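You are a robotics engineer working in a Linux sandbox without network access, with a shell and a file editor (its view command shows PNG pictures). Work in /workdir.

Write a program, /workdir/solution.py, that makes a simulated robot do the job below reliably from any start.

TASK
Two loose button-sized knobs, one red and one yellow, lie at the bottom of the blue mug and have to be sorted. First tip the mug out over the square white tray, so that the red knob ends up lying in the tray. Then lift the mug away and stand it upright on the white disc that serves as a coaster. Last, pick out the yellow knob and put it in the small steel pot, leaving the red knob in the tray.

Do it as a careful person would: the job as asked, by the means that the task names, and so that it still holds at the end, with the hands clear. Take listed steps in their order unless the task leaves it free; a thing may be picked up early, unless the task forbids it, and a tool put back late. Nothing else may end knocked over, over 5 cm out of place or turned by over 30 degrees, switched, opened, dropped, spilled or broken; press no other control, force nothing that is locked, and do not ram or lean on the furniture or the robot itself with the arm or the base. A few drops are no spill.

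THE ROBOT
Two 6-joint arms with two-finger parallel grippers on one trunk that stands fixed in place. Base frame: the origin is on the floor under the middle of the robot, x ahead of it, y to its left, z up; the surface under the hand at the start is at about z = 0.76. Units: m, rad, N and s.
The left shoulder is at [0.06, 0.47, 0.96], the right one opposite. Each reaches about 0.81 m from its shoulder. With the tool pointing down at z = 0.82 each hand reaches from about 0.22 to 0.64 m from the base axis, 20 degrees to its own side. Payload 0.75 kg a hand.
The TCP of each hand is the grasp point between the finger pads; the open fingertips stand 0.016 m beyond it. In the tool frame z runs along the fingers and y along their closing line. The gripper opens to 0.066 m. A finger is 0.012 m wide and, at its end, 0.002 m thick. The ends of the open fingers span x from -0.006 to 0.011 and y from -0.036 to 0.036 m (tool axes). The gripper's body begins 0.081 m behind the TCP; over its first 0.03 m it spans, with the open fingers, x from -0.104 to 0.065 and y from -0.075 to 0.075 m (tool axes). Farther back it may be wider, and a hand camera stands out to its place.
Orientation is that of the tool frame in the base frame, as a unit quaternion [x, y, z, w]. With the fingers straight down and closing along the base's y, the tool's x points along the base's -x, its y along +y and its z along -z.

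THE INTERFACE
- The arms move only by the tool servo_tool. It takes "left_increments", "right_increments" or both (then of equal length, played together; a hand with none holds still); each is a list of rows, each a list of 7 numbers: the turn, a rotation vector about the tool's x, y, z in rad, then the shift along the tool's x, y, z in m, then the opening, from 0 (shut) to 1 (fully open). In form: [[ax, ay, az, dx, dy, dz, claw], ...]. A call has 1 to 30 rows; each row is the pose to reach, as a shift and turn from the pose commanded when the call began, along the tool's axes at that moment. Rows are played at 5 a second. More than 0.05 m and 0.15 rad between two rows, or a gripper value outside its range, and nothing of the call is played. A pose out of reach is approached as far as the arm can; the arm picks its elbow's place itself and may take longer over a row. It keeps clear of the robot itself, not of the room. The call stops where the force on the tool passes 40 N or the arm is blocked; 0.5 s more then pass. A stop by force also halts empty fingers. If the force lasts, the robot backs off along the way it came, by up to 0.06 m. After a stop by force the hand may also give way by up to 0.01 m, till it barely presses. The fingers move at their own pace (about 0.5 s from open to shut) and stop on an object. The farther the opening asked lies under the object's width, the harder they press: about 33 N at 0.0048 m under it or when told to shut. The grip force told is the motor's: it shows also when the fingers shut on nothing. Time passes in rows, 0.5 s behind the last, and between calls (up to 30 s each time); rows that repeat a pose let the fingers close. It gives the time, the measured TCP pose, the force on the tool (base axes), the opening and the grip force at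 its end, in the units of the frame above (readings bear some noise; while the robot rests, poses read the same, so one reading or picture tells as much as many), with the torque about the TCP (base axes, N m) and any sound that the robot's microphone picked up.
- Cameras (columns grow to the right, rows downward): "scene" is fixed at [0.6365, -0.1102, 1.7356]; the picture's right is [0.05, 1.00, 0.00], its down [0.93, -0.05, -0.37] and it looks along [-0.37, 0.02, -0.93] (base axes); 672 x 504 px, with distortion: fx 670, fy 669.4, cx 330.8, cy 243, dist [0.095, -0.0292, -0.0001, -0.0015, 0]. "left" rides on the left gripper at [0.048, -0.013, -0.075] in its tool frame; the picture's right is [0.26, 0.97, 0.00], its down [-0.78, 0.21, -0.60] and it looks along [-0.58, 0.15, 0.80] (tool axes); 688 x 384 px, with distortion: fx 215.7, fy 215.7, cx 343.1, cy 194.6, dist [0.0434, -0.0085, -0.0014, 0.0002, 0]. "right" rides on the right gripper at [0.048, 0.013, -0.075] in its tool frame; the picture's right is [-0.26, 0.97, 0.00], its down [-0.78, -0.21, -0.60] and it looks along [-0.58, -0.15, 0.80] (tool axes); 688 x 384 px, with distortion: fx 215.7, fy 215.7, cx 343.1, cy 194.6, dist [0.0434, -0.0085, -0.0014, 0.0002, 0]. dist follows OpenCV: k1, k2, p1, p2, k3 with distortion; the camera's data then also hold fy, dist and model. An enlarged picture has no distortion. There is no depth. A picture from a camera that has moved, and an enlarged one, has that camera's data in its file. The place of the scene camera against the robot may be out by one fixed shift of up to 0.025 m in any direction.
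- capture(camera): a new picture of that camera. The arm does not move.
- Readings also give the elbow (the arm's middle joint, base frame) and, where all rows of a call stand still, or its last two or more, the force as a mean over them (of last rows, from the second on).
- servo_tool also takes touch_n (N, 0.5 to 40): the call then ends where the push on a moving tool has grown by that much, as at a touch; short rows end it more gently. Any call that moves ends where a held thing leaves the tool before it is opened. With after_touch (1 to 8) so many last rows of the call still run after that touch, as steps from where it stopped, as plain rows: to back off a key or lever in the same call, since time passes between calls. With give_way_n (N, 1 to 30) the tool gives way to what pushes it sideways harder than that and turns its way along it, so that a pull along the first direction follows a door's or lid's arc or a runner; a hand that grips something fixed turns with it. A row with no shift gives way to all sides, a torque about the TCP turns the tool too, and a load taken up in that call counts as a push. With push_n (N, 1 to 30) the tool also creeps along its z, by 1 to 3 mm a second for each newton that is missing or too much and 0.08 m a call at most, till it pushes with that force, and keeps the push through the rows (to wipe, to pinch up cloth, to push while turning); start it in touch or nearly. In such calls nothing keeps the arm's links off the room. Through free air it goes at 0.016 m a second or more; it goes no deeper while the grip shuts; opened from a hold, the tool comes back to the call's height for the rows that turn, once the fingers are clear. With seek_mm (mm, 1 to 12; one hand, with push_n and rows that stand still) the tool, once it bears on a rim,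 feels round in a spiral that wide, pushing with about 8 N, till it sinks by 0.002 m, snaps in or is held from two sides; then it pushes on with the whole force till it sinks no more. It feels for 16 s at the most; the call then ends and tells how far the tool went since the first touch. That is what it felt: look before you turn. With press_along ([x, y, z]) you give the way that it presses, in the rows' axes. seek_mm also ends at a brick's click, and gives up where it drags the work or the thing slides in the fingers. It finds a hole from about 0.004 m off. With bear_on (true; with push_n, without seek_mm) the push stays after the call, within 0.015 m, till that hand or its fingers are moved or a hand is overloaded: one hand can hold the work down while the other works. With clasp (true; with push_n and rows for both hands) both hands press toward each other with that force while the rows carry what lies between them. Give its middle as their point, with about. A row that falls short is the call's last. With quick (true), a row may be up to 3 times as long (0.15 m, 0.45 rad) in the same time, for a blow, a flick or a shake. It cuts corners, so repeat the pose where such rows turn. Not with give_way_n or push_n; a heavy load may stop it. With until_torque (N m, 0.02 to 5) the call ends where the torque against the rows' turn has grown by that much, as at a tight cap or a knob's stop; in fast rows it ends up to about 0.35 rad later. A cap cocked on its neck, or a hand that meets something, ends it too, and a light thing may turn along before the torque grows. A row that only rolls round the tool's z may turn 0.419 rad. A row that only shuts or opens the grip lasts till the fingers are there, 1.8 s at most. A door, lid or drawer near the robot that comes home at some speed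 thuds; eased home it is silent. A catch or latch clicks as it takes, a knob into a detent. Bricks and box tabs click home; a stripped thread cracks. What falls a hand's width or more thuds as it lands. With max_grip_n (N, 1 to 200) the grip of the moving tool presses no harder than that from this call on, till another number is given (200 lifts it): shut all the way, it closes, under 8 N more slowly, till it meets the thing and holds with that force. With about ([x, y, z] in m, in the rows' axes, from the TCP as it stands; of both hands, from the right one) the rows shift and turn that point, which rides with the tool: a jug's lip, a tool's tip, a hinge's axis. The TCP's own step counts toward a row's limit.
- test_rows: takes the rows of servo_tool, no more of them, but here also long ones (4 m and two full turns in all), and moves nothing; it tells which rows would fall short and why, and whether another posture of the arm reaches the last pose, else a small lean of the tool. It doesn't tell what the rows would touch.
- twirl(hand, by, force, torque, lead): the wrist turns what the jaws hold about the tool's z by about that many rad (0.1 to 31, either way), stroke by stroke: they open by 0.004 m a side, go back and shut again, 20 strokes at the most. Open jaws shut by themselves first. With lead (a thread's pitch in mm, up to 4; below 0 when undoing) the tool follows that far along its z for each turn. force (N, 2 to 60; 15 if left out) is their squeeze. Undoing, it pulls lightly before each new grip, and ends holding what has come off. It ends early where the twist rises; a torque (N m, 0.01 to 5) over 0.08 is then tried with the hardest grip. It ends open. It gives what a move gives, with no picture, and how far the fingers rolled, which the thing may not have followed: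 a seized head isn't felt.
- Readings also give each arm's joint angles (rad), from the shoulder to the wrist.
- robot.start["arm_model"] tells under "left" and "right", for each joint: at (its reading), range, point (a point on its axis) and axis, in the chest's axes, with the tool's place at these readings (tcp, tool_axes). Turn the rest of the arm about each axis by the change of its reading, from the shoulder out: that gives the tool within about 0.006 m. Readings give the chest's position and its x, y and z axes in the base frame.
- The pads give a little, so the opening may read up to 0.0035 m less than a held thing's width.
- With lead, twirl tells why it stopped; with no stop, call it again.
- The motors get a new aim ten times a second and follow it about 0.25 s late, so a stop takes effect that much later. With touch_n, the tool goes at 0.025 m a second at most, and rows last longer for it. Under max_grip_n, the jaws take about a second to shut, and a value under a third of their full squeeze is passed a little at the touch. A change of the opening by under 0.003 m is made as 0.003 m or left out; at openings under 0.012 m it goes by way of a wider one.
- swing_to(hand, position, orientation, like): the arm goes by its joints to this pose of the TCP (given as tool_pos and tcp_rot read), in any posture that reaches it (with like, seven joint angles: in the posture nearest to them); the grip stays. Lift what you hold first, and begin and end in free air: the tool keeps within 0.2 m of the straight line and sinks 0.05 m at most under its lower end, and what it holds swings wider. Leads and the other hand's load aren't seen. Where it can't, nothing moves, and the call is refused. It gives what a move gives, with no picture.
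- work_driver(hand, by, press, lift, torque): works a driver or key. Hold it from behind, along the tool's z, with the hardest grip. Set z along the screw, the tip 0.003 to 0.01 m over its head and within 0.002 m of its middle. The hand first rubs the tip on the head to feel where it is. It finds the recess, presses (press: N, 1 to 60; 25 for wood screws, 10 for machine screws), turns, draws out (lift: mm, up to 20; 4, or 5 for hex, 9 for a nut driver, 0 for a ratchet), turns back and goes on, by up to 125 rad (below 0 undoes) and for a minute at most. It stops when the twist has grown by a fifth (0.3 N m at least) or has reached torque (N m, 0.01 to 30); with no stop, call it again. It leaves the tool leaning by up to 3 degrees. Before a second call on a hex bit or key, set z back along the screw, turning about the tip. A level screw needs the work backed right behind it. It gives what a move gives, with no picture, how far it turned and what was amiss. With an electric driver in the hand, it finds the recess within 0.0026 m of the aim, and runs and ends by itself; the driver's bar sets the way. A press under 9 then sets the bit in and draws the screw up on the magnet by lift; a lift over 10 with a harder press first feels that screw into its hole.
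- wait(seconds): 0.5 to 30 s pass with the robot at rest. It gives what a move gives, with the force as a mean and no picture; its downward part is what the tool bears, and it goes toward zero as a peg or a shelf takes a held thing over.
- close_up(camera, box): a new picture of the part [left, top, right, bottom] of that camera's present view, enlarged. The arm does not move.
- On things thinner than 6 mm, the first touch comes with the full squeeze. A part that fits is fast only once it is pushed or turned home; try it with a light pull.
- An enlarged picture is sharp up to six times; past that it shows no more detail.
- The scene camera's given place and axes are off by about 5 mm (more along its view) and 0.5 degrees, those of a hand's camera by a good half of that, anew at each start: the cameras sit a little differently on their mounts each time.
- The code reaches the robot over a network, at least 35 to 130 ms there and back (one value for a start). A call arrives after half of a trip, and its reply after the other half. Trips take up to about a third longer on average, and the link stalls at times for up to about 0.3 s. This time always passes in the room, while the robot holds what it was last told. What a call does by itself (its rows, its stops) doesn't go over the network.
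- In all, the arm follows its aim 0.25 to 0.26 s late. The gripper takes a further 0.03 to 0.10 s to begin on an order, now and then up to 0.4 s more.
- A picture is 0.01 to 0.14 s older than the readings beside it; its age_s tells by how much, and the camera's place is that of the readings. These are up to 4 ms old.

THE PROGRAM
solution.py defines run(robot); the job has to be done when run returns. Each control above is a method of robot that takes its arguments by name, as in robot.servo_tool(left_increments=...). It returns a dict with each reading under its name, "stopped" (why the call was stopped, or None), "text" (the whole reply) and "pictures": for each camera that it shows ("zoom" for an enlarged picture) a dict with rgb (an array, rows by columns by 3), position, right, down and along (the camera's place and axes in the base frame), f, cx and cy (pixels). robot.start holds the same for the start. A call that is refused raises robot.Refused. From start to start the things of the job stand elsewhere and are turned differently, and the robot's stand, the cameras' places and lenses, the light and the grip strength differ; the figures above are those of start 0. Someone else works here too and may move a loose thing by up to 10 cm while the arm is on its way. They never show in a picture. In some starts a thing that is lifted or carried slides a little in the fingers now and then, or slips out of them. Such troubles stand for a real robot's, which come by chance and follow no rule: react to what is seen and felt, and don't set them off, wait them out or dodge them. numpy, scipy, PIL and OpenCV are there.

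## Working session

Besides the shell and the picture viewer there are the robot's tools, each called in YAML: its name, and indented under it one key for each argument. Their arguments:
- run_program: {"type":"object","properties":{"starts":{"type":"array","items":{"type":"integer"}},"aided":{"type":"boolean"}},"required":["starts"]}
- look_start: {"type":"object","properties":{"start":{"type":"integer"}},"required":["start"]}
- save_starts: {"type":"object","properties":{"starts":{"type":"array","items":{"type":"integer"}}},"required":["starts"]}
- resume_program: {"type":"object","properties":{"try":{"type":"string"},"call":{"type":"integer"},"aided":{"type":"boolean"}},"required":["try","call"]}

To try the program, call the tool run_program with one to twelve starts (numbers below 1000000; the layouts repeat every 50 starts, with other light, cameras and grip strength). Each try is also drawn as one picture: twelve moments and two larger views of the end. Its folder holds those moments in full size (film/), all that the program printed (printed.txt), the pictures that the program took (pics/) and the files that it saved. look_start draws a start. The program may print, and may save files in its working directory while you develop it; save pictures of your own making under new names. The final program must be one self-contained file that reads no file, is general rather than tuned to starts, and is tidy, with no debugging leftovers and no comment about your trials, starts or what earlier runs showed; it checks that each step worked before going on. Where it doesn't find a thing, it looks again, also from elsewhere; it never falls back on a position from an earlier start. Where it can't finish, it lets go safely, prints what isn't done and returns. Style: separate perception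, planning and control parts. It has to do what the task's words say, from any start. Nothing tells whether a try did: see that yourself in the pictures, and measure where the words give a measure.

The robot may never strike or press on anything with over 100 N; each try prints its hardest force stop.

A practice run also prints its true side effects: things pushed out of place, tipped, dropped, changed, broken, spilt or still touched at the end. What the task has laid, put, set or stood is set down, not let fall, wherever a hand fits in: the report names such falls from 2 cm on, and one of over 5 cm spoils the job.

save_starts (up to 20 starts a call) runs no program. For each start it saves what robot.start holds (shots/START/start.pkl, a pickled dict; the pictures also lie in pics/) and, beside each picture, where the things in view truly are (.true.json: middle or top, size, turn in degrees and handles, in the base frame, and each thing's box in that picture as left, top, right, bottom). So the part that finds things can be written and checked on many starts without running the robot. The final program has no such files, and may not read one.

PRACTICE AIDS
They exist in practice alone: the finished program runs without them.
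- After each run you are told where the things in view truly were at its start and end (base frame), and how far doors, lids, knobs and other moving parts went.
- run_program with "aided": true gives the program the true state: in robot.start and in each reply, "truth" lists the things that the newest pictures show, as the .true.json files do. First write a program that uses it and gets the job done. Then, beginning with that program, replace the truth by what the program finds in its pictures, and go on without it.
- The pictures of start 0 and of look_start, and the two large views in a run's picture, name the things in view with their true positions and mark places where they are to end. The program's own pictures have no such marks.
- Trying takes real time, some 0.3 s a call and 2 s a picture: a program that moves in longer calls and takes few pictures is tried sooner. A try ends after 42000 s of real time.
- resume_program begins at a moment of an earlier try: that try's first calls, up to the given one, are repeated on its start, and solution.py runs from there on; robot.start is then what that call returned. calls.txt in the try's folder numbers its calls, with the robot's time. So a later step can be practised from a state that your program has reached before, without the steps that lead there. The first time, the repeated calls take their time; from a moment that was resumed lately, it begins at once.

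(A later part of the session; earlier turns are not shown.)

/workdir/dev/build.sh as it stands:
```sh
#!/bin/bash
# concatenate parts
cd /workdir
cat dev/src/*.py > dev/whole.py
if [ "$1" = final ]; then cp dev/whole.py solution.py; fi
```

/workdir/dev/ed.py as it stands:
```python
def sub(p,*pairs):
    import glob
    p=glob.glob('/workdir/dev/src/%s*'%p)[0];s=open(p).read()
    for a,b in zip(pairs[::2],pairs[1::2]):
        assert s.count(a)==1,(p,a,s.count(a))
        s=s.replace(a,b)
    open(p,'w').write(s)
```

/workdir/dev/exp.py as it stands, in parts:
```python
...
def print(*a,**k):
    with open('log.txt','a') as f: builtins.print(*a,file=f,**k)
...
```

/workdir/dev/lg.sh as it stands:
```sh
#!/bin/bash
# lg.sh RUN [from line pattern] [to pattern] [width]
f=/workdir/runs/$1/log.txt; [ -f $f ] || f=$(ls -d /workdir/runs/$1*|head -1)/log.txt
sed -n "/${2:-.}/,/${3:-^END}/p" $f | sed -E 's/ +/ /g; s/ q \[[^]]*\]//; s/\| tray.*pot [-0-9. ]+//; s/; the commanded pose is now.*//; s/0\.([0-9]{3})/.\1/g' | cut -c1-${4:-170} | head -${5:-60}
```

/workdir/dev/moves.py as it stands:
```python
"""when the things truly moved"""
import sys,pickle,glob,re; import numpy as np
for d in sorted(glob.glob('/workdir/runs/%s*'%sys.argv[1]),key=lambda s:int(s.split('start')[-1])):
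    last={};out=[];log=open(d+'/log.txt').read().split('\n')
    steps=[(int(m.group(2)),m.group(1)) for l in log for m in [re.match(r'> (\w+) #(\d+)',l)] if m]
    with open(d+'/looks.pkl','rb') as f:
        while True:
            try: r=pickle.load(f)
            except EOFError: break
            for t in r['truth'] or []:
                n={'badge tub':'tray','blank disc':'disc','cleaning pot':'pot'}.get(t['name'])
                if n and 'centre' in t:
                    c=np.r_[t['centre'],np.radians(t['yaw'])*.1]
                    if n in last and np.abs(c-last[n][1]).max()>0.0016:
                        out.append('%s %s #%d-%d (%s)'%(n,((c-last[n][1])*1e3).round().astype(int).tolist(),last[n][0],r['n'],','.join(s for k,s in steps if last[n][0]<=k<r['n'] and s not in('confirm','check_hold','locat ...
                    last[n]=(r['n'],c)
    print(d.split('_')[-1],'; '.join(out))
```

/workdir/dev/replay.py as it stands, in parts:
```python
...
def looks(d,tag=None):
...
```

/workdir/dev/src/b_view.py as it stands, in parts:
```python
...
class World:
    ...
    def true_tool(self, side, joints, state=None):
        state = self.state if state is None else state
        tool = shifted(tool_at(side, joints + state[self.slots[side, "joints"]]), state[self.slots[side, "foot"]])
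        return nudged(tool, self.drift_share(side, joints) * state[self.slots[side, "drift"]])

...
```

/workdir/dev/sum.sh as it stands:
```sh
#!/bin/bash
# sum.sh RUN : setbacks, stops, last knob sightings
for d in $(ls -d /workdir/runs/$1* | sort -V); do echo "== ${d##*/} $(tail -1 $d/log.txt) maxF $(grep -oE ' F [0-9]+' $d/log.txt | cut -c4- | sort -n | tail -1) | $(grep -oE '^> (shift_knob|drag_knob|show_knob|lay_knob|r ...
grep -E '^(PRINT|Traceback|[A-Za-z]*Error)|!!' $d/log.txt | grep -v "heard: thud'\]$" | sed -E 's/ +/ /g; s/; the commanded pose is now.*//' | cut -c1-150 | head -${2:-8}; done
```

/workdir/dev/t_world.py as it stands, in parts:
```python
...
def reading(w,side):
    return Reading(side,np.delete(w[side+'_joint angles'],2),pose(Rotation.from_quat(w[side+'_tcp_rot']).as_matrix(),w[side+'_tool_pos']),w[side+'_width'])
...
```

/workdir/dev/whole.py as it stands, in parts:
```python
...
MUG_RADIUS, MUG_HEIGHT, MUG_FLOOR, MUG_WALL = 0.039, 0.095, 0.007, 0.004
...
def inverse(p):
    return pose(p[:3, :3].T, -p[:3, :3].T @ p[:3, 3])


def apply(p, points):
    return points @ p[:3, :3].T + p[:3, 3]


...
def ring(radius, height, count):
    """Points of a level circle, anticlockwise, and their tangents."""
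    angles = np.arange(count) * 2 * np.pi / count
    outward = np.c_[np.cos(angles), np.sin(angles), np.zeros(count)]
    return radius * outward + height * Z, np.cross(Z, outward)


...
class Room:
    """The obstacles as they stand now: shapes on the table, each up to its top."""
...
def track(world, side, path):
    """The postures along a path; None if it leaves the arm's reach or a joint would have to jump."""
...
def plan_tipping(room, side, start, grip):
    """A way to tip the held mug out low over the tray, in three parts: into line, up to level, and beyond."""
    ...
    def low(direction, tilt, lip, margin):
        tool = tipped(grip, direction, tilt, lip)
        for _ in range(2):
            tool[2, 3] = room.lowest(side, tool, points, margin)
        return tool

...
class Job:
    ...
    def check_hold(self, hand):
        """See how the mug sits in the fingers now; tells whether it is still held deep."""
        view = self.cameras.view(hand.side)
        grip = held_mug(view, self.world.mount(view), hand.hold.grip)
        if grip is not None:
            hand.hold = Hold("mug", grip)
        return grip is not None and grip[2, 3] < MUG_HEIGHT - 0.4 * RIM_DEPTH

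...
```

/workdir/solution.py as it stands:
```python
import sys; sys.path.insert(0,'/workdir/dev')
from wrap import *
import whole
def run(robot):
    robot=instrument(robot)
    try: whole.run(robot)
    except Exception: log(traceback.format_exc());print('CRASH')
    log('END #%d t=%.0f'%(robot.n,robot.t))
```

run_program:
  starts: [113,114,115,116,117,118,119,150,151,152]
  aided: true

```text
start 113: the program ran to its end; ended at 199 s after 125 calls; force stops 0; side effects: none; picture: runs/035_start113/film.png
truly, at the start (base frame, m): mug middle [0.348, -0.168, 0.807], turned 163.0 degrees; badge tub middle [0.37, 0.06, 0.775], turned -90.0 degrees; spare knob middle [0.375, -0.176, 0.775], turned 163.0 degrees; badge tub top [0.37, 0.06, 0.763], turned -90.0 degrees; blank disc middle [0.43, 0.27, 0.761], turned -90.0 degrees; spare knob middle [0.354, -0.17, 0.775], turned 163.0 degrees; cleaning pot middle [0.279, 0.389, 0.803], turned 132.0 degrees; mixer fourth channel fader middle [0.554, -0.077, 0.829], slid to 0.0 (shut 0.0, open 0.066); mixer fifth channel fader middle [0.554, -0.131, 0.829], slid to 0.0 (shut 0.0, open 0.066); mixer third channel fader middle [0.554, -0.023, 0.829], slid to 0.0 (shut 0.0, open 0.066); mixer sixth channel fader middle [0.554, -0.185, 0.829], slid to 0.0 (shut 0.0, open 0.066); mixer second channel fader middle [0.554, 0.031, 0.829], slid to 0.0 (shut 0.0, open 0.066); cassette recorder stop key middle [0.53, 0.193, 0.819], slid to -0.0 (shut 0.0, open 0.003); mixer first channel fader middle [0.587, 0.085, 0.829], slid to 0.033 (shut 0.0, open 0.066); cassette recorder forward key middle [0.53, 0.224, 0.819], slid to -0.0 (shut 0.0, open 0.003); cassette recorder rewind key middle [0.53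, 0.255, 0.819], slid to -0.0 (shut 0.0, open 0.003)
truly, at the end (base frame, m): mug middle [0.425, 0.279, 0.809], turned 115.0 degrees; badge tub middle [0.37, 0.06, 0.775], turned -90.0 degrees; spare knob middle [0.305, 0.157, 0.773], turned -102.0 degrees; badge tub top [0.37, 0.06, 0.763], turned -90.0 degrees; blank disc middle [0.431, 0.27, 0.761], turned -90.0 degrees; spare knob middle [0.248, 0.383, 0.773], turned -81.0 degrees; cleaning pot middle [0.279, 0.389, 0.803], turned 132.0 degrees
truly, parts that move: mixer fourth channel fader slides from 0 (shut) to 66 (open) mm: 0 at the start, 0 to 0 on the way, 0 at the end; mixer fifth channel fader slides from 0 (shut) to 66 (open) mm: 0 at the start, 0 to 0 on the way, 0 at the end; mixer third channel fader slides from 0 (shut) to 66 (open) mm: 0 at the start, 0 to 0 on the way, 0 at the end; mixer sixth channel fader slides from 0 (shut) to 66 (open) mm: 0 at the start, 0 to 0 on the way, 0 at the end; mixer second channel fader slides from 0 (shut) to 66 (open) mm: 0 at the start, 0 to 0 on the way, 0 at the end; cassette recorder stop key slides from 0 (shut) to 3 (open) mm: -0 at the start, -0 to -0 on the way, -0 at the end; mixer first channel fader slides from 0 (shut) to 66 (open) mm: 33 at the start, 33 to 33 on the way, 33 at the end; cassette recorder forward key slides from 0 (shut) to 3 (open) mm: -0 at the start, -0 to -0 on the way, -0 at the end

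start 114: the program ran to its end; ended at 212 s after 124 calls; force stops 0; side effects: none; picture: runs/035_start114/film.png
truly, at the start (base frame, m): mug middle [0.4, -0.201, 0.807], turned 40.0 degrees; badge tub middle [0.37, 0.01, 0.775], turned -90.0 degrees; spare knob middle [0.378, -0.219, 0.775], turned 40.0 degrees; badge tub top [0.37, 0.01, 0.763], turned -90.0 degrees; blank disc middle [0.43, 0.22, 0.761], turned -90.0 degrees; spare knob middle [0.394, -0.205, 0.775], turned 40.0 degrees; cleaning pot middle [0.31, 0.201, 0.803], turned -98.0 degrees; cassette recorder stop key middle [0.53, 0.143, 0.819], slid to -0.0 (shut 0.0, open 0.003); cassette recorder forward key middle [0.53, 0.174, 0.819], slid to -0.0 (shut 0.0, open 0.003); cassette recorder rewind key middle [0.53, 0.205, 0.819], slid to -0.0 (shut 0.0, open 0.003); cassette recorder play key middle [0.53, 0.236, 0.819], slid to -0.0 (shut 0.0, open 0.003); mixer fifth channel fader middle [0.554, -0.181, 0.829], slid to 0.0 (shut 0.0, open 0.066); mixer fourth channel fader middle [0.554, -0.127, 0.829], slid to 0.0 (shut 0.0, open 0.066); cassette recorder record key middle [0.53, 0.267, 0.819], slid to -0.0 (shut 0.0, open 0.003); cassette recorder level knob middle [0.583, 0.149, 0.825], turned to 135.0 degrees (shut 0.0, open 270.0); mixer sixth channel fader middle [0.554, -0.235, 0.829], slid to 0.0 (shut 0.0, open 0.066)
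truly, at the end (base frame, m): mug middle [0.446, 0.198, 0.809], turned -67.0 degrees; badge tub middle [0.37, 0.004, 0.775], turned -90.0 degrees; spare knob middle [0.264, 0.059, 0.773], turned -172.0 degrees; badge tub top [0.37, 0.004, 0.763], turned -90.0 degrees; blank disc middle [0.433, 0.219, 0.761], turned -90.0 degrees; spare knob middle [0.311, 0.203, 0.773], turned -153.0 degrees; cleaning pot middle [0.31, 0.201, 0.803], turned -98.0 degrees
truly, parts that move: cassette recorder stop key slides from 0 (shut) to 3 (open) mm: -0 at the start, -0 to -0 on the way, -0 at the end; cassette recorder forward key slides from 0 (shut) to 3 (open) mm: -0 at the start, -0 to -0 on the way, -0 at the end; cassette recorder rewind key slides from 0 (shut) to 3 (open) mm: -0 at the start, -0 to -0 on the way, -0 at the end; cassette recorder play key slides from 0 (shut) to 3 (open) mm: -0 at the start, -0 to -0 on the way, -0 at the end; mixer fifth channel fader slides from 0 (shut) to 66 (open) mm: 0 at the start, 0 to 0 on the way, 0 at the end; mixer fourth channel fader slides from 0 (shut) to 66 (open) mm: 0 at the start, 0 to 0 on the way, 0 at the end; cassette recorder record key slides from 0 (shut) to 3 (open) mm: -0 at the start, -0 to -0 on the way, -0 at the end; cassette recorder level knob turns from 0 (shut) to 270 (open) degrees: 135 at the start, 135 to 135 on the way, 135 at the end

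start 115: the program ran to its end; ended at 230 s after 152 calls; force stops 0; side effects: none; picture: runs/035_start115/film.png
truly, at the start (base frame, m): mug middle [0.389, -0.319, 0.807], turned -1.0 degrees; badge tub middle [0.334, -0.1, 0.775], turned 7.0 degrees; spare knob middle [0.36, -0.319, 0.775], turned -1.0 degrees; badge tub top [0.334, -0.1, 0.763], turned 7.0 degrees; blank disc middle [0.43, 0.17, 0.761], turned -90.0 degrees; spare knob middle [0.382, -0.319, 0.775], turned -1.0 degrees; cleaning pot middle [0.306, 0.27, 0.803], turned 106.0 degrees; mixer sixth channel fader middle [0.554, -0.285, 0.829], slid to 0.0 (shut 0.0, open 0.066); mixer fifth channel fader middle [0.554, -0.231, 0.829], slid to 0.0 (shut 0.0, open 0.066); cassette recorder stop key middle [0.53, 0.093, 0.819], slid to -0.0 (shut 0.0, open 0.003); mixer fourth channel fader middle [0.554, -0.177, 0.829], slid to 0.0 (shut 0.0, open 0.066); drum machine first step key middle [0.529, -0.496, 0.808], slid to -0.0 (shut 0.0, open 0.003); cassette recorder forward key middle [0.53, 0.124, 0.819], slid to -0.0 (shut 0.0, open 0.003); mixer main fader middle [0.62, -0.368, 0.829], slid to 0.066 (shut 0.0, open 0.066); mixer second channel fader middle [0.554, -0.069, 0.829], slid to 0.0 (shut 0.0, open 0.066); cassette recorder rewind key middle [0.53, 0.155, 0.819], slid to -0.0 (shut 0.0, open 0.003)
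truly, at the end (base frame, m): mug middle [0.425, 0.183, 0.809], turned 98.0 degrees; badge tub middle [0.334, -0.1, 0.775], turned 7.0 degrees; spare knob middle [0.248, -0.108, 0.773], turned -59.0 degrees; badge tub top [0.334, -0.1, 0.763], turned 7.0 degrees; blank disc middle [0.431, 0.169, 0.761], turned -90.0 degrees; spare knob middle [0.303, 0.275, 0.772], turned -166.0 degrees; cleaning pot middle [0.306, 0.27, 0.803], turned 106.0 degrees
truly, parts that move: mixer sixth channel fader slides from 0 (shut) to 66 (open) mm: 0 at the start, 0 to 0 on the way, 0 at the end; mixer fifth channel fader slides from 0 (shut) to 66 (open) mm: 0 at the start, 0 to 0 on the way, 0 at the end; cassette recorder stop key slides from 0 (shut) to 3 (open) mm: -0 at the start, -0 to -0 on the way, -0 at the end; mixer fourth channel fader slides from 0 (shut) to 66 (open) mm: 0 at the start, 0 to 0 on the way, 0 at the end; drum machine first step key slides from 0 (shut) to 3 (open) mm: -0 at the start, -0 to -0 on the way, -0 at the end; cassette recorder forward key slides from 0 (shut) to 3 (open) mm: -0 at the start, -0 to -0 on the way, -0 at the end; mixer main fader slides from 0 (shut) to 66 (open) mm: 66 at the start, 66 to 66 on the way, 66 at the end; mixer second channel fader slides from 0 (shut) to 66 (open) mm: 0 at the start, 0 to 0 on the way, 0 at the end

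start 116: the program ran to its end; ended at 254 s after 152 calls; force stops 0; side effects: none; picture: runs/035_start116/film.png
truly, at the start (base frame, m): mug middle [0.464, -0.349, 0.807], turned -61.0 degrees; badge tub middle [0.372, -0.13, 0.775], turned -7.0 degrees; spare knob middle [0.45, -0.323, 0.775], turned -61.0 degrees; badge tub top [0.372, -0.13, 0.763], turned -7.0 degrees; blank disc middle [0.43, 0.12, 0.761], turned -90.0 degrees; spare knob middle [0.46, -0.343, 0.775], turned -61.0 degrees; cleaning pot middle [0.265, 0.217, 0.803], turned 1.0 degrees; mixer sixth channel fader middle [0.554, -0.335, 0.829], slid to 0.0 (shut 0.0, open 0.066); mixer fifth channel fader middle [0.554, -0.281, 0.829], slid to 0.0 (shut 0.0, open 0.066); cassette recorder stop key middle [0.53, 0.043, 0.819], slid to -0.0 (shut 0.0, open 0.003); cassette recorder forward key middle [0.53, 0.074, 0.819], slid to -0.0 (shut 0.0, open 0.003); cassette recorder rewind key middle [0.53, 0.105, 0.819], slid to -0.0 (shut 0.0, open 0.003); mixer fourth channel fader middle [0.554, -0.227, 0.829], slid to 0.0 (shut 0.0, open 0.066); cassette recorder play key middle [0.53, 0.136, 0.819], slid to -0.0 (shut 0.0, open 0.003); drum machine first step key middle [0.529, -0.546, 0.808], slid to -0.0 (shut 0.0, open 0.003); mixer main fader middle [0.62, -0.418, 0.829], slid to 0.066 (shut 0.0, open 0.066)
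truly, at the end (base frame, m): mug middle [0.43, 0.135, 0.809], turned 89.0 degrees; badge tub middle [0.372, -0.13, 0.775], turned -7.0 degrees; spare knob middle [0.382, -0.1, 0.773], turned -32.0 degrees; badge tub top [0.372, -0.13, 0.763], turned -7.0 degrees; blank disc middle [0.43, 0.12, 0.761], turned -90.0 degrees; spare knob middle [0.253, 0.246, 0.773], turned 51.0 degrees; cleaning pot middle [0.265, 0.217, 0.803], turned 1.0 degrees
truly, parts that move: mixer sixth channel fader slides from 0 (shut) to 66 (open) mm: 0 at the start, 0 to 0 on the way, 0 at the end; mixer fifth channel fader slides from 0 (shut) to 66 (open) mm: 0 at the start, 0 to 0 on the way, 0 at the end; cassette recorder stop key slides from 0 (shut) to 3 (open) mm: -0 at the start, -0 to -0 on the way, -0 at the end; cassette recorder forward key slides from 0 (shut) to 3 (open) mm: -0 at the start, -0 to -0 on the way, -0 at the end; cassette recorder rewind key slides from 0 (shut) to 3 (open) mm: -0 at the start, -0 to -0 on the way, -0 at the end; mixer fourth channel fader slides from 0 (shut) to 66 (open) mm: 0 at the start, 0 to 0 on the way, 0 at the end; cassette recorder play key slides from 0 (shut) to 3 (open) mm: -0 at the start, -0 to -0 on the way, -0 at the end; drum machine first step key slides from 0 (shut) to 3 (open) mm: -0 at the start, -0 to -0 on the way, -0 at the end

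start 117: the program ran to its end; ended at 206 s after 134 calls; force stops 0; side effects: none; picture: runs/035_start117/film.png
truly, at the start (base frame, m): mug middle [0.43, -0.279, 0.807], turned 109.0 degrees; badge tub middle [0.338, -0.046, 0.775], turned -77.0 degrees; spare knob middle [0.44, -0.306, 0.775], turned 109.0 degrees; badge tub top [0.338, -0.046, 0.763], turned -77.0 degrees; blank disc middle [0.43, 0.27, 0.761], turned -90.0 degrees; spare knob middle [0.432, -0.286, 0.775], turned 109.0 degrees; cleaning pot middle [0.309, 0.312, 0.803], turned -164.0 degrees; cassette recorder stop key middle [0.53, 0.193, 0.819], slid to -0.0 (shut 0.0, open 0.003); mixer second channel fader middle [0.554, 0.031, 0.829], slid to 0.0 (shut 0.0, open 0.066); cassette recorder forward key middle [0.53, 0.224, 0.819], slid to -0.0 (shut 0.0, open 0.003); mixer third channel fader middle [0.554, -0.023, 0.829], slid to 0.0 (shut 0.0, open 0.066); mixer first channel fader middle [0.587, 0.085, 0.829], slid to 0.033 (shut 0.0, open 0.066); cassette recorder rewind key middle [0.53, 0.255, 0.819], slid to -0.0 (shut 0.0, open 0.003); cassette recorder level knob middle [0.583, 0.199, 0.825], turned to 135.0 degrees (shut 0.0, open 270.0); mixer fourth channel fader middle [0.554, -0.077, 0.829], slid to 0.0 (shut 0.0, open 0.066); cassette recorder play key middle [0.53, 0.286, 0.819], slid to -0.0 (shut 0.0, open 0.003)
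truly, at the end (base frame, m): mug middle [0.416, 0.26, 0.809], turned -152.0 degrees; badge tub middle [0.338, -0.045, 0.775], turned -77.0 degrees; spare knob middle [0.32, 0.028, 0.773], turned 15.0 degrees; badge tub top [0.338, -0.045, 0.763], turned -77.0 degrees; blank disc middle [0.433, 0.268, 0.761], turned -90.0 degrees; spare knob middle [0.282, 0.309, 0.773], turned 91.0 degrees; cleaning pot middle [0.309, 0.312, 0.803], turned -164.0 degrees
truly, parts that move: cassette recorder stop key slides from 0 (shut) to 3 (open) mm: -0 at the start, -0 to -0 on the way, -0 at the end; mixer second channel fader slides from 0 (shut) to 66 (open) mm: 0 at the start, 0 to 0 on the way, 0 at the end; cassette recorder forward key slides from 0 (shut) to 3 (open) mm: -0 at the start, -0 to -0 on the way, -0 at the end; mixer third channel fader slides from 0 (shut) to 66 (open) mm: 0 at the start, 0 to 0 on the way, 0 at the end; mixer first channel fader slides from 0 (shut) to 66 (open) mm: 33 at the start, 33 to 33 on the way, 33 at the end; cassette recorder rewind key slides from 0 (shut) to 3 (open) mm: -0 at the start, -0 to -0 on the way, -0 at the end; cassette recorder level knob turns from 0 (shut) to 270 (open) degrees: 135 at the start, 135 to 135 on the way, 135 at the end; mixer fourth channel fader slides from 0 (shut) to 66 (open) mm: 0 at the start, 0 to 0 on the way, 0 at the end

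start 118: the program ran to its end; ended at 230 s after 141 calls; force stops 0; side effects: none; picture: runs/035_start118/film.png
truly, at the start (base frame, m): mug middle [0.39, -0.281, 0.807], turned 37.0 degrees; badge tub middle [0.37, -0.04, 0.775], turned -90.0 degrees; spare knob middle [0.367, -0.299, 0.775], turned 37.0 degrees; badge tub top [0.37, -0.04, 0.763], turned -90.0 degrees; blank disc middle [0.43, 0.17, 0.761], turned -90.0 degrees; spare knob middle [0.385, -0.286, 0.775], turned 37.0 degrees; cleaning pot middle [0.302, 0.155, 0.803], turned 72.0 degrees; cassette recorder stop key middle [0.53, 0.093, 0.819], slid to -0.0 (shut 0.0, open 0.003); cassette recorder forward key middle [0.53, 0.124, 0.819], slid to -0.0 (shut 0.0, open 0.003); cassette recorder rewind key middle [0.53, 0.155, 0.819], slid to -0.0 (shut 0.0, open 0.003); cassette recorder play key middle [0.53, 0.186, 0.819], slid to -0.0 (shut 0.0, open 0.003); cassette recorder record key middle [0.53, 0.217, 0.819], slid to -0.0 (shut 0.0, open 0.003); cassette recorder level knob middle [0.583, 0.099, 0.825], turned to 135.0 degrees (shut 0.0, open 270.0); mixer second channel fader middle [0.554, -0.069, 0.829], slid to 0.0 (shut 0.0, open 0.066); mixer first channel fader middle [0.587, -0.015, 0.829], slid to 0.033 (shut 0.0, open 0.066); mixer third channel fader middle [0.554, -0.123, 0.829], slid to 0.0 (shut 0.0, open 0.066)
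truly, at the end (base frame, m): mug middle [0.439, 0.155, 0.809], turned -60.0 degrees; badge tub middle [0.37, -0.04, 0.775], turned -90.0 degrees; spare knob middle [0.278, -0.051, 0.773], turned 115.0 degrees; badge tub top [0.37, -0.04, 0.763], turned -90.0 degrees; blank disc middle [0.43, 0.169, 0.761], turned -90.0 degrees; spare knob middle [0.301, 0.157, 0.773], turned 18.0 degrees; cleaning pot middle [0.302, 0.155, 0.803], turned 72.0 degrees
truly, parts that move: cassette recorder stop key slides from 0 (shut) to 3 (open) mm: -0 at the start, -0 to -0 on the way, -0 at the end; cassette recorder forward key slides from 0 (shut) to 3 (open) mm: -0 at the start, -0 to -0 on the way, -0 at the end; cassette recorder rewind key slides from 0 (shut) to 3 (open) mm: -0 at the start, -0 to -0 on the way, -0 at the end; cassette recorder play key slides from 0 (shut) to 3 (open) mm: -0 at the start, -0 to -0 on the way, -0 at the end; cassette recorder record key slides from 0 (shut) to 3 (open) mm: -0 at the start, -0 to -0 on the way, -0 at the end; cassette recorder level knob turns from 0 (shut) to 270 (open) degrees: 135 at the start, 135 to 135 on the way, 135 at the end; mixer second channel fader slides from 0 (shut) to 66 (open) mm: 0 at the start, 0 to 0 on the way, 0 at the end; mixer first channel fader slides from 0 (shut) to 66 (open) mm: 33 at the start, 33 to 33 on the way, 33 at the end

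start 119: the program ran to its end; ended at 216 s after 136 calls; force stops 0; side effects: none; picture: runs/035_start119/film.png
truly, at the start (base frame, m): mug middle [0.467, -0.365, 0.807], turned -90.0 degrees; badge tub middle [0.37, -0.04, 0.775], turned -90.0 degrees; badge tub top [0.37, -0.04, 0.763], turned -90.0 degrees; blank disc middle [0.423, 0.221, 0.761], turned 87.0 degrees; cleaning pot middle [0.293, 0.214, 0.803], turned 172.0 degrees; cassette recorder stop key middle [0.53, 0.093, 0.819], slid to -0.0 (shut 0.0, open 0.003); cassette recorder forward key middle [0.53, 0.124, 0.819], slid to -0.0 (shut 0.0, open 0.003); cassette recorder rewind key middle [0.53, 0.155, 0.819], slid to -0.0 (shut 0.0, open 0.003); mixer fifth channel fader middle [0.554, -0.231, 0.829], slid to 0.0 (shut 0.0, open 0.066); mixer sixth channel fader middle [0.554, -0.285, 0.829], slid to 0.0 (shut 0.0, open 0.066); cassette recorder play key middle [0.53, 0.186, 0.819], slid to -0.0 (shut 0.0, open 0.003); mixer fourth channel fader middle [0.554, -0.177, 0.829], slid to 0.0 (shut 0.0, open 0.066); cassette recorder record key middle [0.53, 0.217, 0.819], slid to -0.0 (shut 0.0, open 0.003); cassette recorder level knob middle [0.583, 0.099, 0.825], turned to 135.0 degrees (shut 0.0, open 270.0); mixer third channel fader middle [0.554, -0.123, 0.829], slid to 0.0 (shut 0.0, open 0.066); mixer first channel fader middle [0.587, -0.015, 0.829], slid to 0.033 (shut 0.0, open 0.066)
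truly, at the end (base frame, m): mug middle [0.433, 0.206, 0.809], turned -48.0 degrees; badge tub middle [0.37, -0.039, 0.775], turned -90.0 degrees; spare knob middle [0.396, -0.144, 0.773], turned -139.0 degrees; badge tub top [0.37, -0.039, 0.763], turned -90.0 degrees; blank disc middle [0.425, 0.218, 0.761], turned 87.0 degrees; spare knob middle [0.287, 0.208, 0.773], turned 123.0 degrees; cleaning pot middle [0.293, 0.214, 0.803], turned 172.0 degrees
truly, parts that move: cassette recorder stop key slides from 0 (shut) to 3 (open) mm: -0 at the start, -0 to -0 on the way, -0 at the end; cassette recorder forward key slides from 0 (shut) to 3 (open) mm: -0 at the start, -0 to -0 on the way, -0 at the end; cassette recorder rewind key slides from 0 (shut) to 3 (open) mm: -0 at the start, -0 to -0 on the way, -0 at the end; mixer fifth channel fader slides from 0 (shut) to 66 (open) mm: 0 at the start, 0 to 0 on the way, 0 at the end; mixer sixth channel fader slides from 0 (shut) to 66 (open) mm: 0 at the start, 0 to 0 on the way, 0 at the end; cassette recorder play key slides from 0 (shut) to 3 (open) mm: -0 at the start, -0 to -0 on the way, -0 at the end; mixer fourth channel fader slides from 0 (shut) to 66 (open) mm: 0 at the start, 0 to 0 on the way, 0 at the end; cassette recorder record key slides from 0 (shut) to 3 (open) mm: -0 at the start, -0 to -0 on the way, -0 at the end

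start 150: the program ran to its end; ended at 307 s after 188 calls; force stops 0; side effects: none; picture: runs/035_start150/film.png
truly, at the start (base frame, m): mug middle [0.455, -0.344, 0.807], turned 37.0 degrees; badge tub middle [0.402, -0.071, 0.775], turned -82.0 degrees; spare knob middle [0.432, -0.362, 0.775], turned 37.0 degrees; badge tub top [0.402, -0.071, 0.763], turned -82.0 degrees; blank disc middle [0.48, 0.17, 0.761], turned -90.0 degrees; spare knob middle [0.45, -0.348, 0.775], turned 37.0 degrees; cleaning pot middle [0.357, 0.151, 0.803], turned -101.0 degrees; cassette recorder stop key middle [0.58, 0.093, 0.819], slid to -0.0 (shut 0.0, open 0.003); cassette recorder forward key middle [0.58, 0.124, 0.819], slid to -0.0 (shut 0.0, open 0.003); cassette recorder rewind key middle [0.58, 0.155, 0.819], slid to -0.0 (shut 0.0, open 0.003); mixer second channel fader middle [0.604, -0.069, 0.829], slid to 0.0 (shut 0.0, open 0.066); cassette recorder play key middle [0.58, 0.186, 0.819], slid to -0.0 (shut 0.0, open 0.003); mixer first channel fader middle [0.637, -0.015, 0.829], slid to 0.033 (shut 0.0, open 0.066); cassette recorder level knob middle [0.633, 0.099, 0.825], turned to 135.0 degrees (shut 0.0, open 270.0); mixer fifth channel fader middle [0.604, -0.231, 0.829], slid to 0.0 (shut 0.0, open 0.066); mixer sixth channel fader middle [0.604, -0.285, 0.829], slid to 0.0 (shut 0.0, open 0.066)
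truly, at the end (base frame, m): mug middle [0.462, 0.174, 0.809], turned 150.0 degrees; badge tub middle [0.403, -0.073, 0.775], turned -82.0 degrees; spare knob middle [0.414, -0.125, 0.773], turned 27.0 degrees; badge tub top [0.403, -0.073, 0.763], turned -82.0 degrees; blank disc middle [0.48, 0.17, 0.761], turned -90.0 degrees; spare knob middle [0.35, 0.148, 0.773], turned 174.0 degrees; cleaning pot middle [0.357, 0.15, 0.803], turned -102.0 degrees
truly, parts that move: cassette recorder stop key slides from 0 (shut) to 3 (open) mm: -0 at the start, -0 to -0 on the way, -0 at the end; cassette recorder forward key slides from 0 (shut) to 3 (open) mm: -0 at the start, -0 to -0 on the way, -0 at the end; cassette recorder rewind key slides from 0 (shut) to 3 (open) mm: -0 at the start, -0 to -0 on the way, -0 at the end; mixer second channel fader slides from 0 (shut) to 66 (open) mm: 0 at the start, 0 to 0 on the way, 0 at the end; cassette recorder play key slides from 0 (shut) to 3 (open) mm: -0 at the start, -0 to -0 on the way, -0 at the end; mixer first channel fader slides from 0 (shut) to 66 (open) mm: 33 at the start, 33 to 33 on the way, 33 at the end; cassette recorder level knob turns from 0 (shut) to 270 (open) degrees: 135 at the start, 135 to 135 on the way, 135 at the end; mixer fifth channel fader slides from 0 (shut) to 66 (open) mm: 0 at the start, 0 to 0 on the way, 0 at the end

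start 151: the program ran to its end; ended at 247 s after 145 calls; force stops 0; side effects: none; picture: runs/035_start151/film.png
truly, at the start (base frame, m): mug middle [0.402, -0.286, 0.807], turned 97.0 degrees; badge tub middle [0.37, -0.04, 0.775], turned -90.0 degrees; spare knob middle [0.405, -0.315, 0.775], turned 97.0 degrees; badge tub top [0.37, -0.04, 0.763], turned -90.0 degrees; blank disc middle [0.43, 0.17, 0.761], turned -90.0 degrees; spare knob middle [0.403, -0.293, 0.775], turned 97.0 degrees; cleaning pot middle [0.303, 0.218, 0.803], turned 17.0 degrees; cassette recorder stop key middle [0.53, 0.093, 0.819], slid to -0.0 (shut 0.0, open 0.003); cassette recorder forward key middle [0.53, 0.124, 0.819], slid to -0.0 (shut 0.0, open 0.003); cassette recorder rewind key middle [0.53, 0.155, 0.819], slid to -0.0 (shut 0.0, open 0.003); cassette recorder play key middle [0.53, 0.186, 0.819], slid to -0.0 (shut 0.0, open 0.003); cassette recorder record key middle [0.53, 0.217, 0.819], slid to -0.0 (shut 0.0, open 0.003); cassette recorder level knob middle [0.583, 0.099, 0.825], turned to 135.0 degrees (shut 0.0, open 270.0); mixer second channel fader middle [0.554, -0.069, 0.829], slid to 0.0 (shut 0.0, open 0.066); mixer first channel fader middle [0.587, -0.015, 0.829], slid to 0.033 (shut 0.0, open 0.066); mixer fourth channel fader middle [0.554, -0.177, 0.829], slid to 0.0 (shut 0.0, open 0.066)
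truly, at the end (base frame, m): mug middle [0.413, 0.166, 0.809], turned -174.0 degrees; badge tub middle [0.37, -0.04, 0.775], turned -90.0 degrees; spare knob middle [0.474, -0.05, 0.773], turned 70.0 degrees; badge tub top [0.37, -0.04, 0.763], turned -90.0 degrees; blank disc middle [0.431, 0.17, 0.761], turned -90.0 degrees; spare knob middle [0.285, 0.227, 0.773], turned 3.0 degrees; cleaning pot middle [0.303, 0.218, 0.803], turned 17.0 degrees
truly, parts that move: cassette recorder stop key slides from 0 (shut) to 3 (open) mm: -0 at the start, -0 to -0 on the way, -0 at the end; cassette recorder forward key slides from 0 (shut) to 3 (open) mm: -0 at the start, -0 to -0 on the way, -0 at the end; cassette recorder rewind key slides from 0 (shut) to 3 (open) mm: -0 at the start, -0 to -0 on the way, -0 at the end; cassette recorder play key slides from 0 (shut) to 3 (open) mm: -0 at the start, -0 to -0 on the way, -0 at the end; cassette recorder record key slides from 0 (shut) to 3 (open) mm: -0 at the start, -0 to -0 on the way, -0 at the end; cassette recorder level knob turns from 0 (shut) to 270 (open) degrees: 135 at the start, 135 to 135 on the way, 135 at the end; mixer second channel fader slides from 0 (shut) to 66 (open) mm: 0 at the start, 0 to 0 on the way, 0 at the end; mixer first channel fader slides from 0 (shut) to 66 (open) mm: 33 at the start, 33 to 33 on the way, 33 at the end

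start 152: the program ran to its end; ended at 227 s after 133 calls; force stops 0; side effects: none; picture: runs/035_start152/film.png
truly, at the start (base frame, m): mug middle [0.338, -0.292, 0.807], turned 69.0 degrees; badge tub middle [0.37, -0.09, 0.775], turned -90.0 degrees; spare knob middle [0.328, -0.319, 0.775], turned 69.0 degrees; badge tub top [0.37, -0.09, 0.763], turned -90.0 degrees; blank disc middle [0.43, 0.12, 0.761], turned -90.0 degrees; spare knob middle [0.336, -0.299, 0.775], turned 69.0 degrees; cleaning pot middle [0.331, 0.274, 0.803], turned 168.0 degrees; cassette recorder stop key middle [0.53, 0.043, 0.819], slid to -0.0 (shut 0.0, open 0.003); cassette recorder forward key middle [0.53, 0.074, 0.819], slid to -0.0 (shut 0.0, open 0.003); cassette recorder rewind key middle [0.53, 0.105, 0.819], slid to -0.0 (shut 0.0, open 0.003); cassette recorder play key middle [0.53, 0.136, 0.819], slid to -0.0 (shut 0.0, open 0.003); mixer second channel fader middle [0.554, -0.119, 0.829], slid to 0.0 (shut 0.0, open 0.066); cassette recorder record key middle [0.53, 0.167, 0.819], slid to -0.0 (shut 0.0, open 0.003); cassette recorder level knob middle [0.583, 0.049, 0.825], turned to 135.0 degrees (shut 0.0, open 270.0); mixer first channel fader middle [0.587, -0.065, 0.829], slid to 0.033 (shut 0.0, open 0.066); mixer fifth channel fader middle [0.554, -0.281, 0.829], slid to 0.0 (shut 0.0, open 0.066)
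truly, at the end (base frame, m): mug middle [0.435, 0.103, 0.809], turned -63.0 degrees; badge tub middle [0.37, -0.09, 0.775], turned -90.0 degrees; spare knob middle [0.4, -0.073, 0.773], turned 22.0 degrees; badge tub top [0.37, -0.09, 0.763], turned -90.0 degrees; blank disc middle [0.43, 0.12, 0.761], turned -90.0 degrees; spare knob middle [0.329, 0.275, 0.772], turned -177.0 degrees; cleaning pot middle [0.331, 0.274, 0.803], turned 168.0 degrees
truly, parts that move: cassette recorder stop key slides from 0 (shut) to 3 (open) mm: -0 at the start, -0 to -0 on the way, -0 at the end; cassette recorder forward key slides from 0 (shut) to 3 (open) mm: -0 at the start, -0 to -0 on the way, -0 at the end; cassette recorder rewind key slides from 0 (shut) to 3 (open) mm: -0 at the start, -0 to -0 on the way, -0 at the end; cassette recorder play key slides from 0 (shut) to 3 (open) mm: -0 at the start, -0 to -0 on the way, -0 at the end; mixer second channel fader slides from 0 (shut) to 66 (open) mm: 0 at the start, 0 to 0 on the way, 0 at the end; cassette recorder record key slides from 0 (shut) to 3 (open) mm: -0 at the start, -0 to -0 on the way, -0 at the end; cassette recorder level knob turns from 0 (shut) to 270 (open) degrees: 135 at the start, 135 to 135 on the way, 135 at the end; mixer first channel fader slides from 0 (shut) to 66 (open) mm: 33 at the start, 33 to 33 on the way, 33 at the end
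```

```bash
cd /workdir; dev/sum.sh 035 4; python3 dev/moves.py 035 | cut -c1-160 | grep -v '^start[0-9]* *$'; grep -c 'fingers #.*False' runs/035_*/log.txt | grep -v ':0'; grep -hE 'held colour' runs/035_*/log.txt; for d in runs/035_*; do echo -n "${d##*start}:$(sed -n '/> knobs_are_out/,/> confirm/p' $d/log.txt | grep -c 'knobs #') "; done
```

```text
== 035_start113 END #125 t=199 maxF 32 | 
== 035_start114 END #124 t=212 maxF 34 | 
 !! #36 t=59.3 stopped in row 3 (right hand): the held thing left the tool
PRINT #36 t=59 Trying again: the mug slipped from the fingers.
== 035_start115 END #152 t=230 maxF 33 | 
 !! #34 t=53.0 stopped in row 10 (right hand): the held thing left the tool
PRINT #34 t=53 Trying again: the mug slipped from the fingers.
== 035_start116 END #152 t=254 maxF 30 | 
PRINT #81 t=146 Trying again: the knobs don't both show in the tray.
== 035_start117 END #134 t=206 maxF 33 | 
== 035_start118 END #141 t=230 maxF 32 | 
== 035_start119 END #136 t=216 maxF 36 | 
== 035_start150 END #188 t=307 maxF 35 | shift_knob drag_knob shift_knob drag_knob shift_knob drag_knob 
== 035_start151 END #145 t=247 maxF 34 | 
== 035_start152 END #133 t=227 maxF 33 | 
start114 tray [0, -6, 0, 0] #32-34 (); disc [3, -1, 0, 0] #72-80 (leave_mug)
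start117 disc [3, -2, 0, 0] #78-86 (leave_mug)
start119 disc [2, -3, 0, 0] #80-88 (leave_mug)
start150 tray [1, -2, 0, 0] #126-130 (count_knobs); pot [0, -1, 0, -2] #169-176 (leave_in_pot,release_knob,count_knobs)
   held colour 290 [-195]
113:1 114:1 115:1 116:3 117:1 118:1 119:1 150:1 151:2 152:1 
```

```bash
cd /workdir && dev/lg.sh 035_start116 'knobs_are_out' 'PRINT' 170 11; dev/lg.sh 035_start150 'sort_knobs' 'take_knob' 170 200 | grep -E 'drag_knob|knobs #|follow' | cut -c1-140 | awk '/drag_knob/{c=0} {c++; print}' | grep -A4 -B1 drag_knob | head -24
```

```text
> knobs_are_out #73 t=136.4
 look #74 right [] -> pot,tray | mug .439 .132 .840 t1 y59 | knob .377 -.110 .773 t97 y102 | knob .442 .136 .807 t1 y61
 knobs #75 right -> [ .375 -.108 .772] t96 y-134 | knob .377 -.110 .773 t97 y102 | knob .442 .136 .807 t1 y61
 look #76 scene [] -> tray | mug .439 .132 .840 t1 y59 | knob .377 -.110 .773 t97 y102 | knob .442 .136 .807 t1 y61
 knobs #77 scene -> [ .375 -.107 .772] t96 y-15 | knob .377 -.110 .773 t97 y102 | knob .442 .136 .807 t1 y61
 r follow #78 at [ .353 -.246 1.021] err [-1.3 0.9 3.1] 0.5° w 66.0 F 7
 look #79 right [] -> disc,tray | mug .439 .132 .840 t1 y59 | knob .377 -.110 .773 t97 y102 | knob .443 .136 .807 t1 y61
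 knobs #80 right -> [ .375 -0.11 .772] t96 y-144 | knob .377 -.110 .773 t97 y102 | knob .443 .136 .807 t2 y61
 r follow #81 at [ 0.23 -0.32 1.17] err [-0.5 1.6 -0.8] 0.3° w 66.0 F 11
> go_back #81 t=145.5 the knobs don't both show in the tray
PRINT #81 t=146 Trying again: the knobs don't both show in the tray.
 knobs #102 scene -> [ 0.41 -.131 .772] t96 y-16 [.285 .006 .772] t96 y25 | knob .413 -.122 .773 t97 y27 | knob .286 .013 .773 t97 y149
> drag_knob #102 t=170.7 left
 l follow #103 at [.287 .003 .844] err [0.6 1.1 2.8] 0.5° w 66.0 F 19
 knobs #106 left -> [.283 .007 .772] t96 y15 | knob .413 -.122 .773 t97 y27 | knob .286 .013 .773 t97 y149
 l follow #107 at [.284 .003 .844] err [-1. 1.2 -1. ] 0.5° w 66.0 F 14
 knobs #109 left -> [.283 .007 .772] t96 y10 | knob .413 -.122 .773 t97 y27 | knob .286 .013 .773 t97 y149
--
 knobs #123 left -> [.281 .006 .772] t96 y23 | knob .413 -.122 .773 t97 y27 | knob .283 .013 .773 t97 y92
> drag_knob #123 t=206.9 left
 l follow #124 at [.282 .002 .844] err [ 0.2 0.9 -1.5] 0.4° w 66.0 F 23
 knobs #126 left -> [.281 .005 .772] t96 y11 | knob .413 -.122 .773 t97 y27 | knob .283 .013 .773 t97 y92
 l follow #127 at [.282 .001 .811] err [0.5 1.1 0.3] 0.6° w 0.0 F 7
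 l follow #128 at [ 0.31 -0.01 .839] err [0.8 0.4 0.8] 0.4° w 0.0 F 9
--
 knobs #136 scene -> [.291 .002 .772] t96 y23 [ .411 -.133 .772] t96 y-16 | knob .414 -.125 .773 t97 y27 | knob .292 .008 .773 t97 y168
> drag_knob #136 t=225.7 left
 l follow #137 at [ .293 -.001 .844] err [1.7 0.9 2.2] 0.2° w 66.0 F 19
 knobs #141 left -> [.289 .002 .772] t96 y16 | knob .414 -.125 .773 t97 y27 | knob .292 .008 .773 t97 y168
 l follow #142 at [ .292 -0. .811] err [-0.7 0.4 -2.2] 0.2° w 0.0 F 6
 l follow #144 at [ .313 -.022 .839] err [-0.6 0.2 -1.7] 0.4° w 0.0 F 8
```

```bash
cd /workdir && python3 - <<'E'
import sys; sys.path.insert(0,'/workdir/dev')
from ed import sub
sub('c_','''def plan_tipping(room, side, start, grip):
    """A way to tip the held mug out low over the tray, in three parts: into line, up to level, and beyond."""
''','''def plan_tipping(room, side, start, grip, further=0.0):
    """A way to tip the held mug out low over the tray, in three parts: into line, up to level, and beyond.

    The last part goes on by the angle `further`, as far as the arm allows.
    """
''','''        beyond = [low(direction, tilt, lip, margin) for tilt in np.arange(level, steepest, 0.035)]
''','''        tilts = np.arange(level, steepest + further, 0.035)
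        beyond = [low(direction, tilt, lip, margin) for tilt in tilts]
        while tilts[len(beyond) - 1] > steepest and not track(world, side, beyond):
            beyond.pop()
''')
sub('e_','''        plan = self.check_hold(hand) and plan_tipping(Room(self.world), hand.side, hand.tool, hand.hold.grip)
''','''        # A knob that has stayed in the mug needs a steeper slope.
        further = 0.2 * min(self.pourings, 2)
        plan = self.check_hold(hand) and plan_tipping(Room(self.world), hand.side, hand.tool, hand.hold.grip, further)
''')
E
dev/build.sh
python3 - <<'E'
import sys,glob; sys.path.insert(0,'/workdir/dev')
from replay import *
for d in sorted(glob.glob('/workdir/runs/035_*'))[::2]+['/workdir/runs/035_start116']:
    hs=[r for r in looks(d,'held') if r['v'].reading.side=='left']
    r=hs[0];W=r['W'];t=W.true_tool('left',r['v'].reading.joints);o=[]
    for f in (0,.2,.4):
        p=plan_tipping(Room(W),'left',t,r['grip'],f);m=p[2][-1]@inverse(r['grip'])
        o.append('%3.0f° lip %2.0fmm'%(np.degrees(np.arccos(m[2,2])),(apply(m,ring(MUG_RADIUS,MUG_HEIGHT,36)[0])[:,2].min()-.763)*1e3))
    print(d[-3:],o)
E
grep -nE '^> (tip_mug|rest_mug|go_back|check_before)' runs/035_start116/log.txt | head; cat dev/drv_res.py dev/res.json
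```

```text
113 ['118° lip 69mm', '130° lip 112mm', '136° lip 140mm']
115 ['118° lip 70mm', '130° lip 119mm', '142° lip 168mm']
117 ['118° lip 93mm', '130° lip 130mm', '142° lip 157mm']
119 ['118° lip 83mm', '130° lip 129mm', '142° lip 173mm']
151 ['118° lip 95mm', '130° lip 136mm', '142° lip 173mm']
116 ['118° lip 70mm', '130° lip 119mm', '134° lip 136mm']
24:> tip_mug #18 t=33.2
88:> rest_mug #67 t=117.1
97:> check_before_resting #73 t=136.4
107:> go_back #81 t=145.5 the knobs don't both show in the tray
110:> tip_mug #81 t=145.5
124:> rest_mug #91 t=170.6
134:> check_before_resting #98 t=187.9
import sys; sys.path.insert(0,'/workdir/dev')
from wrap import *
import whole,json
from replay import looks
def run(robot):
    c=min(json.load(open('/workdir/dev/res.json')),key=lambda c:abs(float(open('/workdir/runs/%s/calls.txt'%c['run']).read().split('\n%d '%c['n'])[1].split()[0])-robot.start['time']));old=grip=None
    for r in looks('/workdir/runs/'+c['run']):
        if r['n']<=c['n']: old=r['W'];grip=r.get('grip',grip)
    robot=instrument(robot);init=whole.Job.__init__
    def jinit(job,rb):
        init(job,rb);vars(job.world).update(vars(old));job.to_do=job.to_do[c['step']:];job.mug_tipped=c.get('tipped',True);job.world.mug_handled=True
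        if c.get('hold'): job.hands[c['hold']].hold=Hold('mug',grip);job.hands[c['hold']].opening=0.0
        job.recover()
    whole.Job.__init__=jinit
    try: whole.run(robot)
    except Exception: log(traceback.format_exc());print('CRASH')
    log('END #%d t=%.0f'%(robot.n,robot.t))
[{"run":"021_start54","n":78,"step":3}]
```

```bash
cd /workdir && sed -i "s/job.world.mug_handled=True/job.world.mug_handled=True;job.pourings=c.get('pourings',1)/" dev/drv_res.py && echo '[{"run":"035_start116","n":81,"step":1,"hold":"left","pourings":2}]' > dev/res.json && cp dev/drv_res.py solution.py && grep -E '^(80|81|82) ' runs/035_start116/calls.txt | cut -c1-120
```

```text
80 141.5 s close_up
81 145.5 s servo_tool
82 145.6 s capture
```

resume_program:
  try: "035_start116"
  call: 81
  aided: true

```text
start 116: the program ran to its end; ended at 270 s after 86 calls; force stops 0; side effects: none; picture: runs/036_start116/film.png
truly, at the start (base frame, m): mug middle [0.464, -0.349, 0.807], turned -61.0 degrees; badge tub middle [0.372, -0.13, 0.775], turned -7.0 degrees; spare knob middle [0.45, -0.323, 0.775], turned -61.0 degrees; badge tub top [0.372, -0.13, 0.763], turned -7.0 degrees; blank disc middle [0.43, 0.12, 0.761], turned -90.0 degrees; spare knob middle [0.46, -0.343, 0.775], turned -61.0 degrees; cleaning pot middle [0.265, 0.217, 0.803], turned 1.0 degrees; mixer sixth channel fader middle [0.554, -0.335, 0.829], slid to 0.0 (shut 0.0, open 0.066); mixer fifth channel fader middle [0.554, -0.281, 0.829], slid to 0.0 (shut 0.0, open 0.066); cassette recorder stop key middle [0.53, 0.043, 0.819], slid to -0.0 (shut 0.0, open 0.003); cassette recorder forward key middle [0.53, 0.074, 0.819], slid to -0.0 (shut 0.0, open 0.003); cassette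 recorder rewind key middle [0.53, 0.105, 0.819], slid to -0.0 (shut 0.0, open 0.003); mixer fourth channel fader middle [0.554, -0.227, 0.829], slid to 0.0 (shut 0.0, open 0.066); cassette recorder play key middle [0.53, 0.136, 0.819], slid to -0.0 (shut 0.0, open 0.003); drum machine first step key middle [0.529, -0.546, 0.808], slid to -0.0 (shut 0.0, open 0.003); mixer main fader middle [0.62, -0.418, 0.829], slid to 0.066 (shut 0.0, open 0.066)
truly, at the end (base frame, m): mug middle [0.435, 0.138, 0.809], turned 74.0 degrees; badge tub middle [0.374, -0.128, 0.775], turned -7.0 degrees; spare knob middle [0.382, -0.109, 0.773], turned 118.0 degrees; badge tub top [0.374, -0.128, 0.763], turned -7.0 degrees; blank disc middle [0.429, 0.121, 0.761], turned -90.0 degrees; spare knob middle [0.283, 0.227, 0.773], turned 20.0 degrees; cleaning pot middle [0.265, 0.217, 0.803], turned 1.0 degrees
truly, parts that move: mixer sixth channel fader slides from 0 (shut) to 66 (open) mm: 0 at the start, 0 to 0 on the way, 0 at the end; mixer fifth channel fader slides from 0 (shut) to 66 (open) mm: 0 at the start, 0 to 0 on the way, 0 at the end; cassette recorder stop key slides from 0 (shut) to 3 (open) mm: -0 at the start, -0 to -0 on the way, -0 at the end; cassette recorder forward key slides from 0 (shut) to 3 (open) mm: -0 at the start, -0 to -0 on the way, -0 at the end; cassette recorder rewind key slides from 0 (shut) to 3 (open) mm: -0 at the start, -0 to -0 on the way, -0 at the end; mixer fourth channel fader slides from 0 (shut) to 66 (open) mm: 0 at the start, 0 to 0 on the way, 0 at the end; cassette recorder play key slides from 0 (shut) to 3 (open) mm: -0 at the start, -0 to -0 on the way, -0 at the end; drum machine first step key slides from 0 (shut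) to 3 (open) mm: -0 at the start, -0 to -0 on the way, -0 at the end
```

```bash
cd /workdir && dev/build.sh final && cp solution.py dev/final_v1.py && python3 -c "import solution" && awk 'length($0)>120' solution.py | wc -l; grep -nE 'open\(|pickle|truth|import ' solution.py
```

```text
0
6:import copy
7:import itertools
8:from collections import Counter, namedtuple
10:import cv2
11:import numpy as np
12:from scipy.linalg import block_diag
13:from scipy.spatial.transform import Rotation
```

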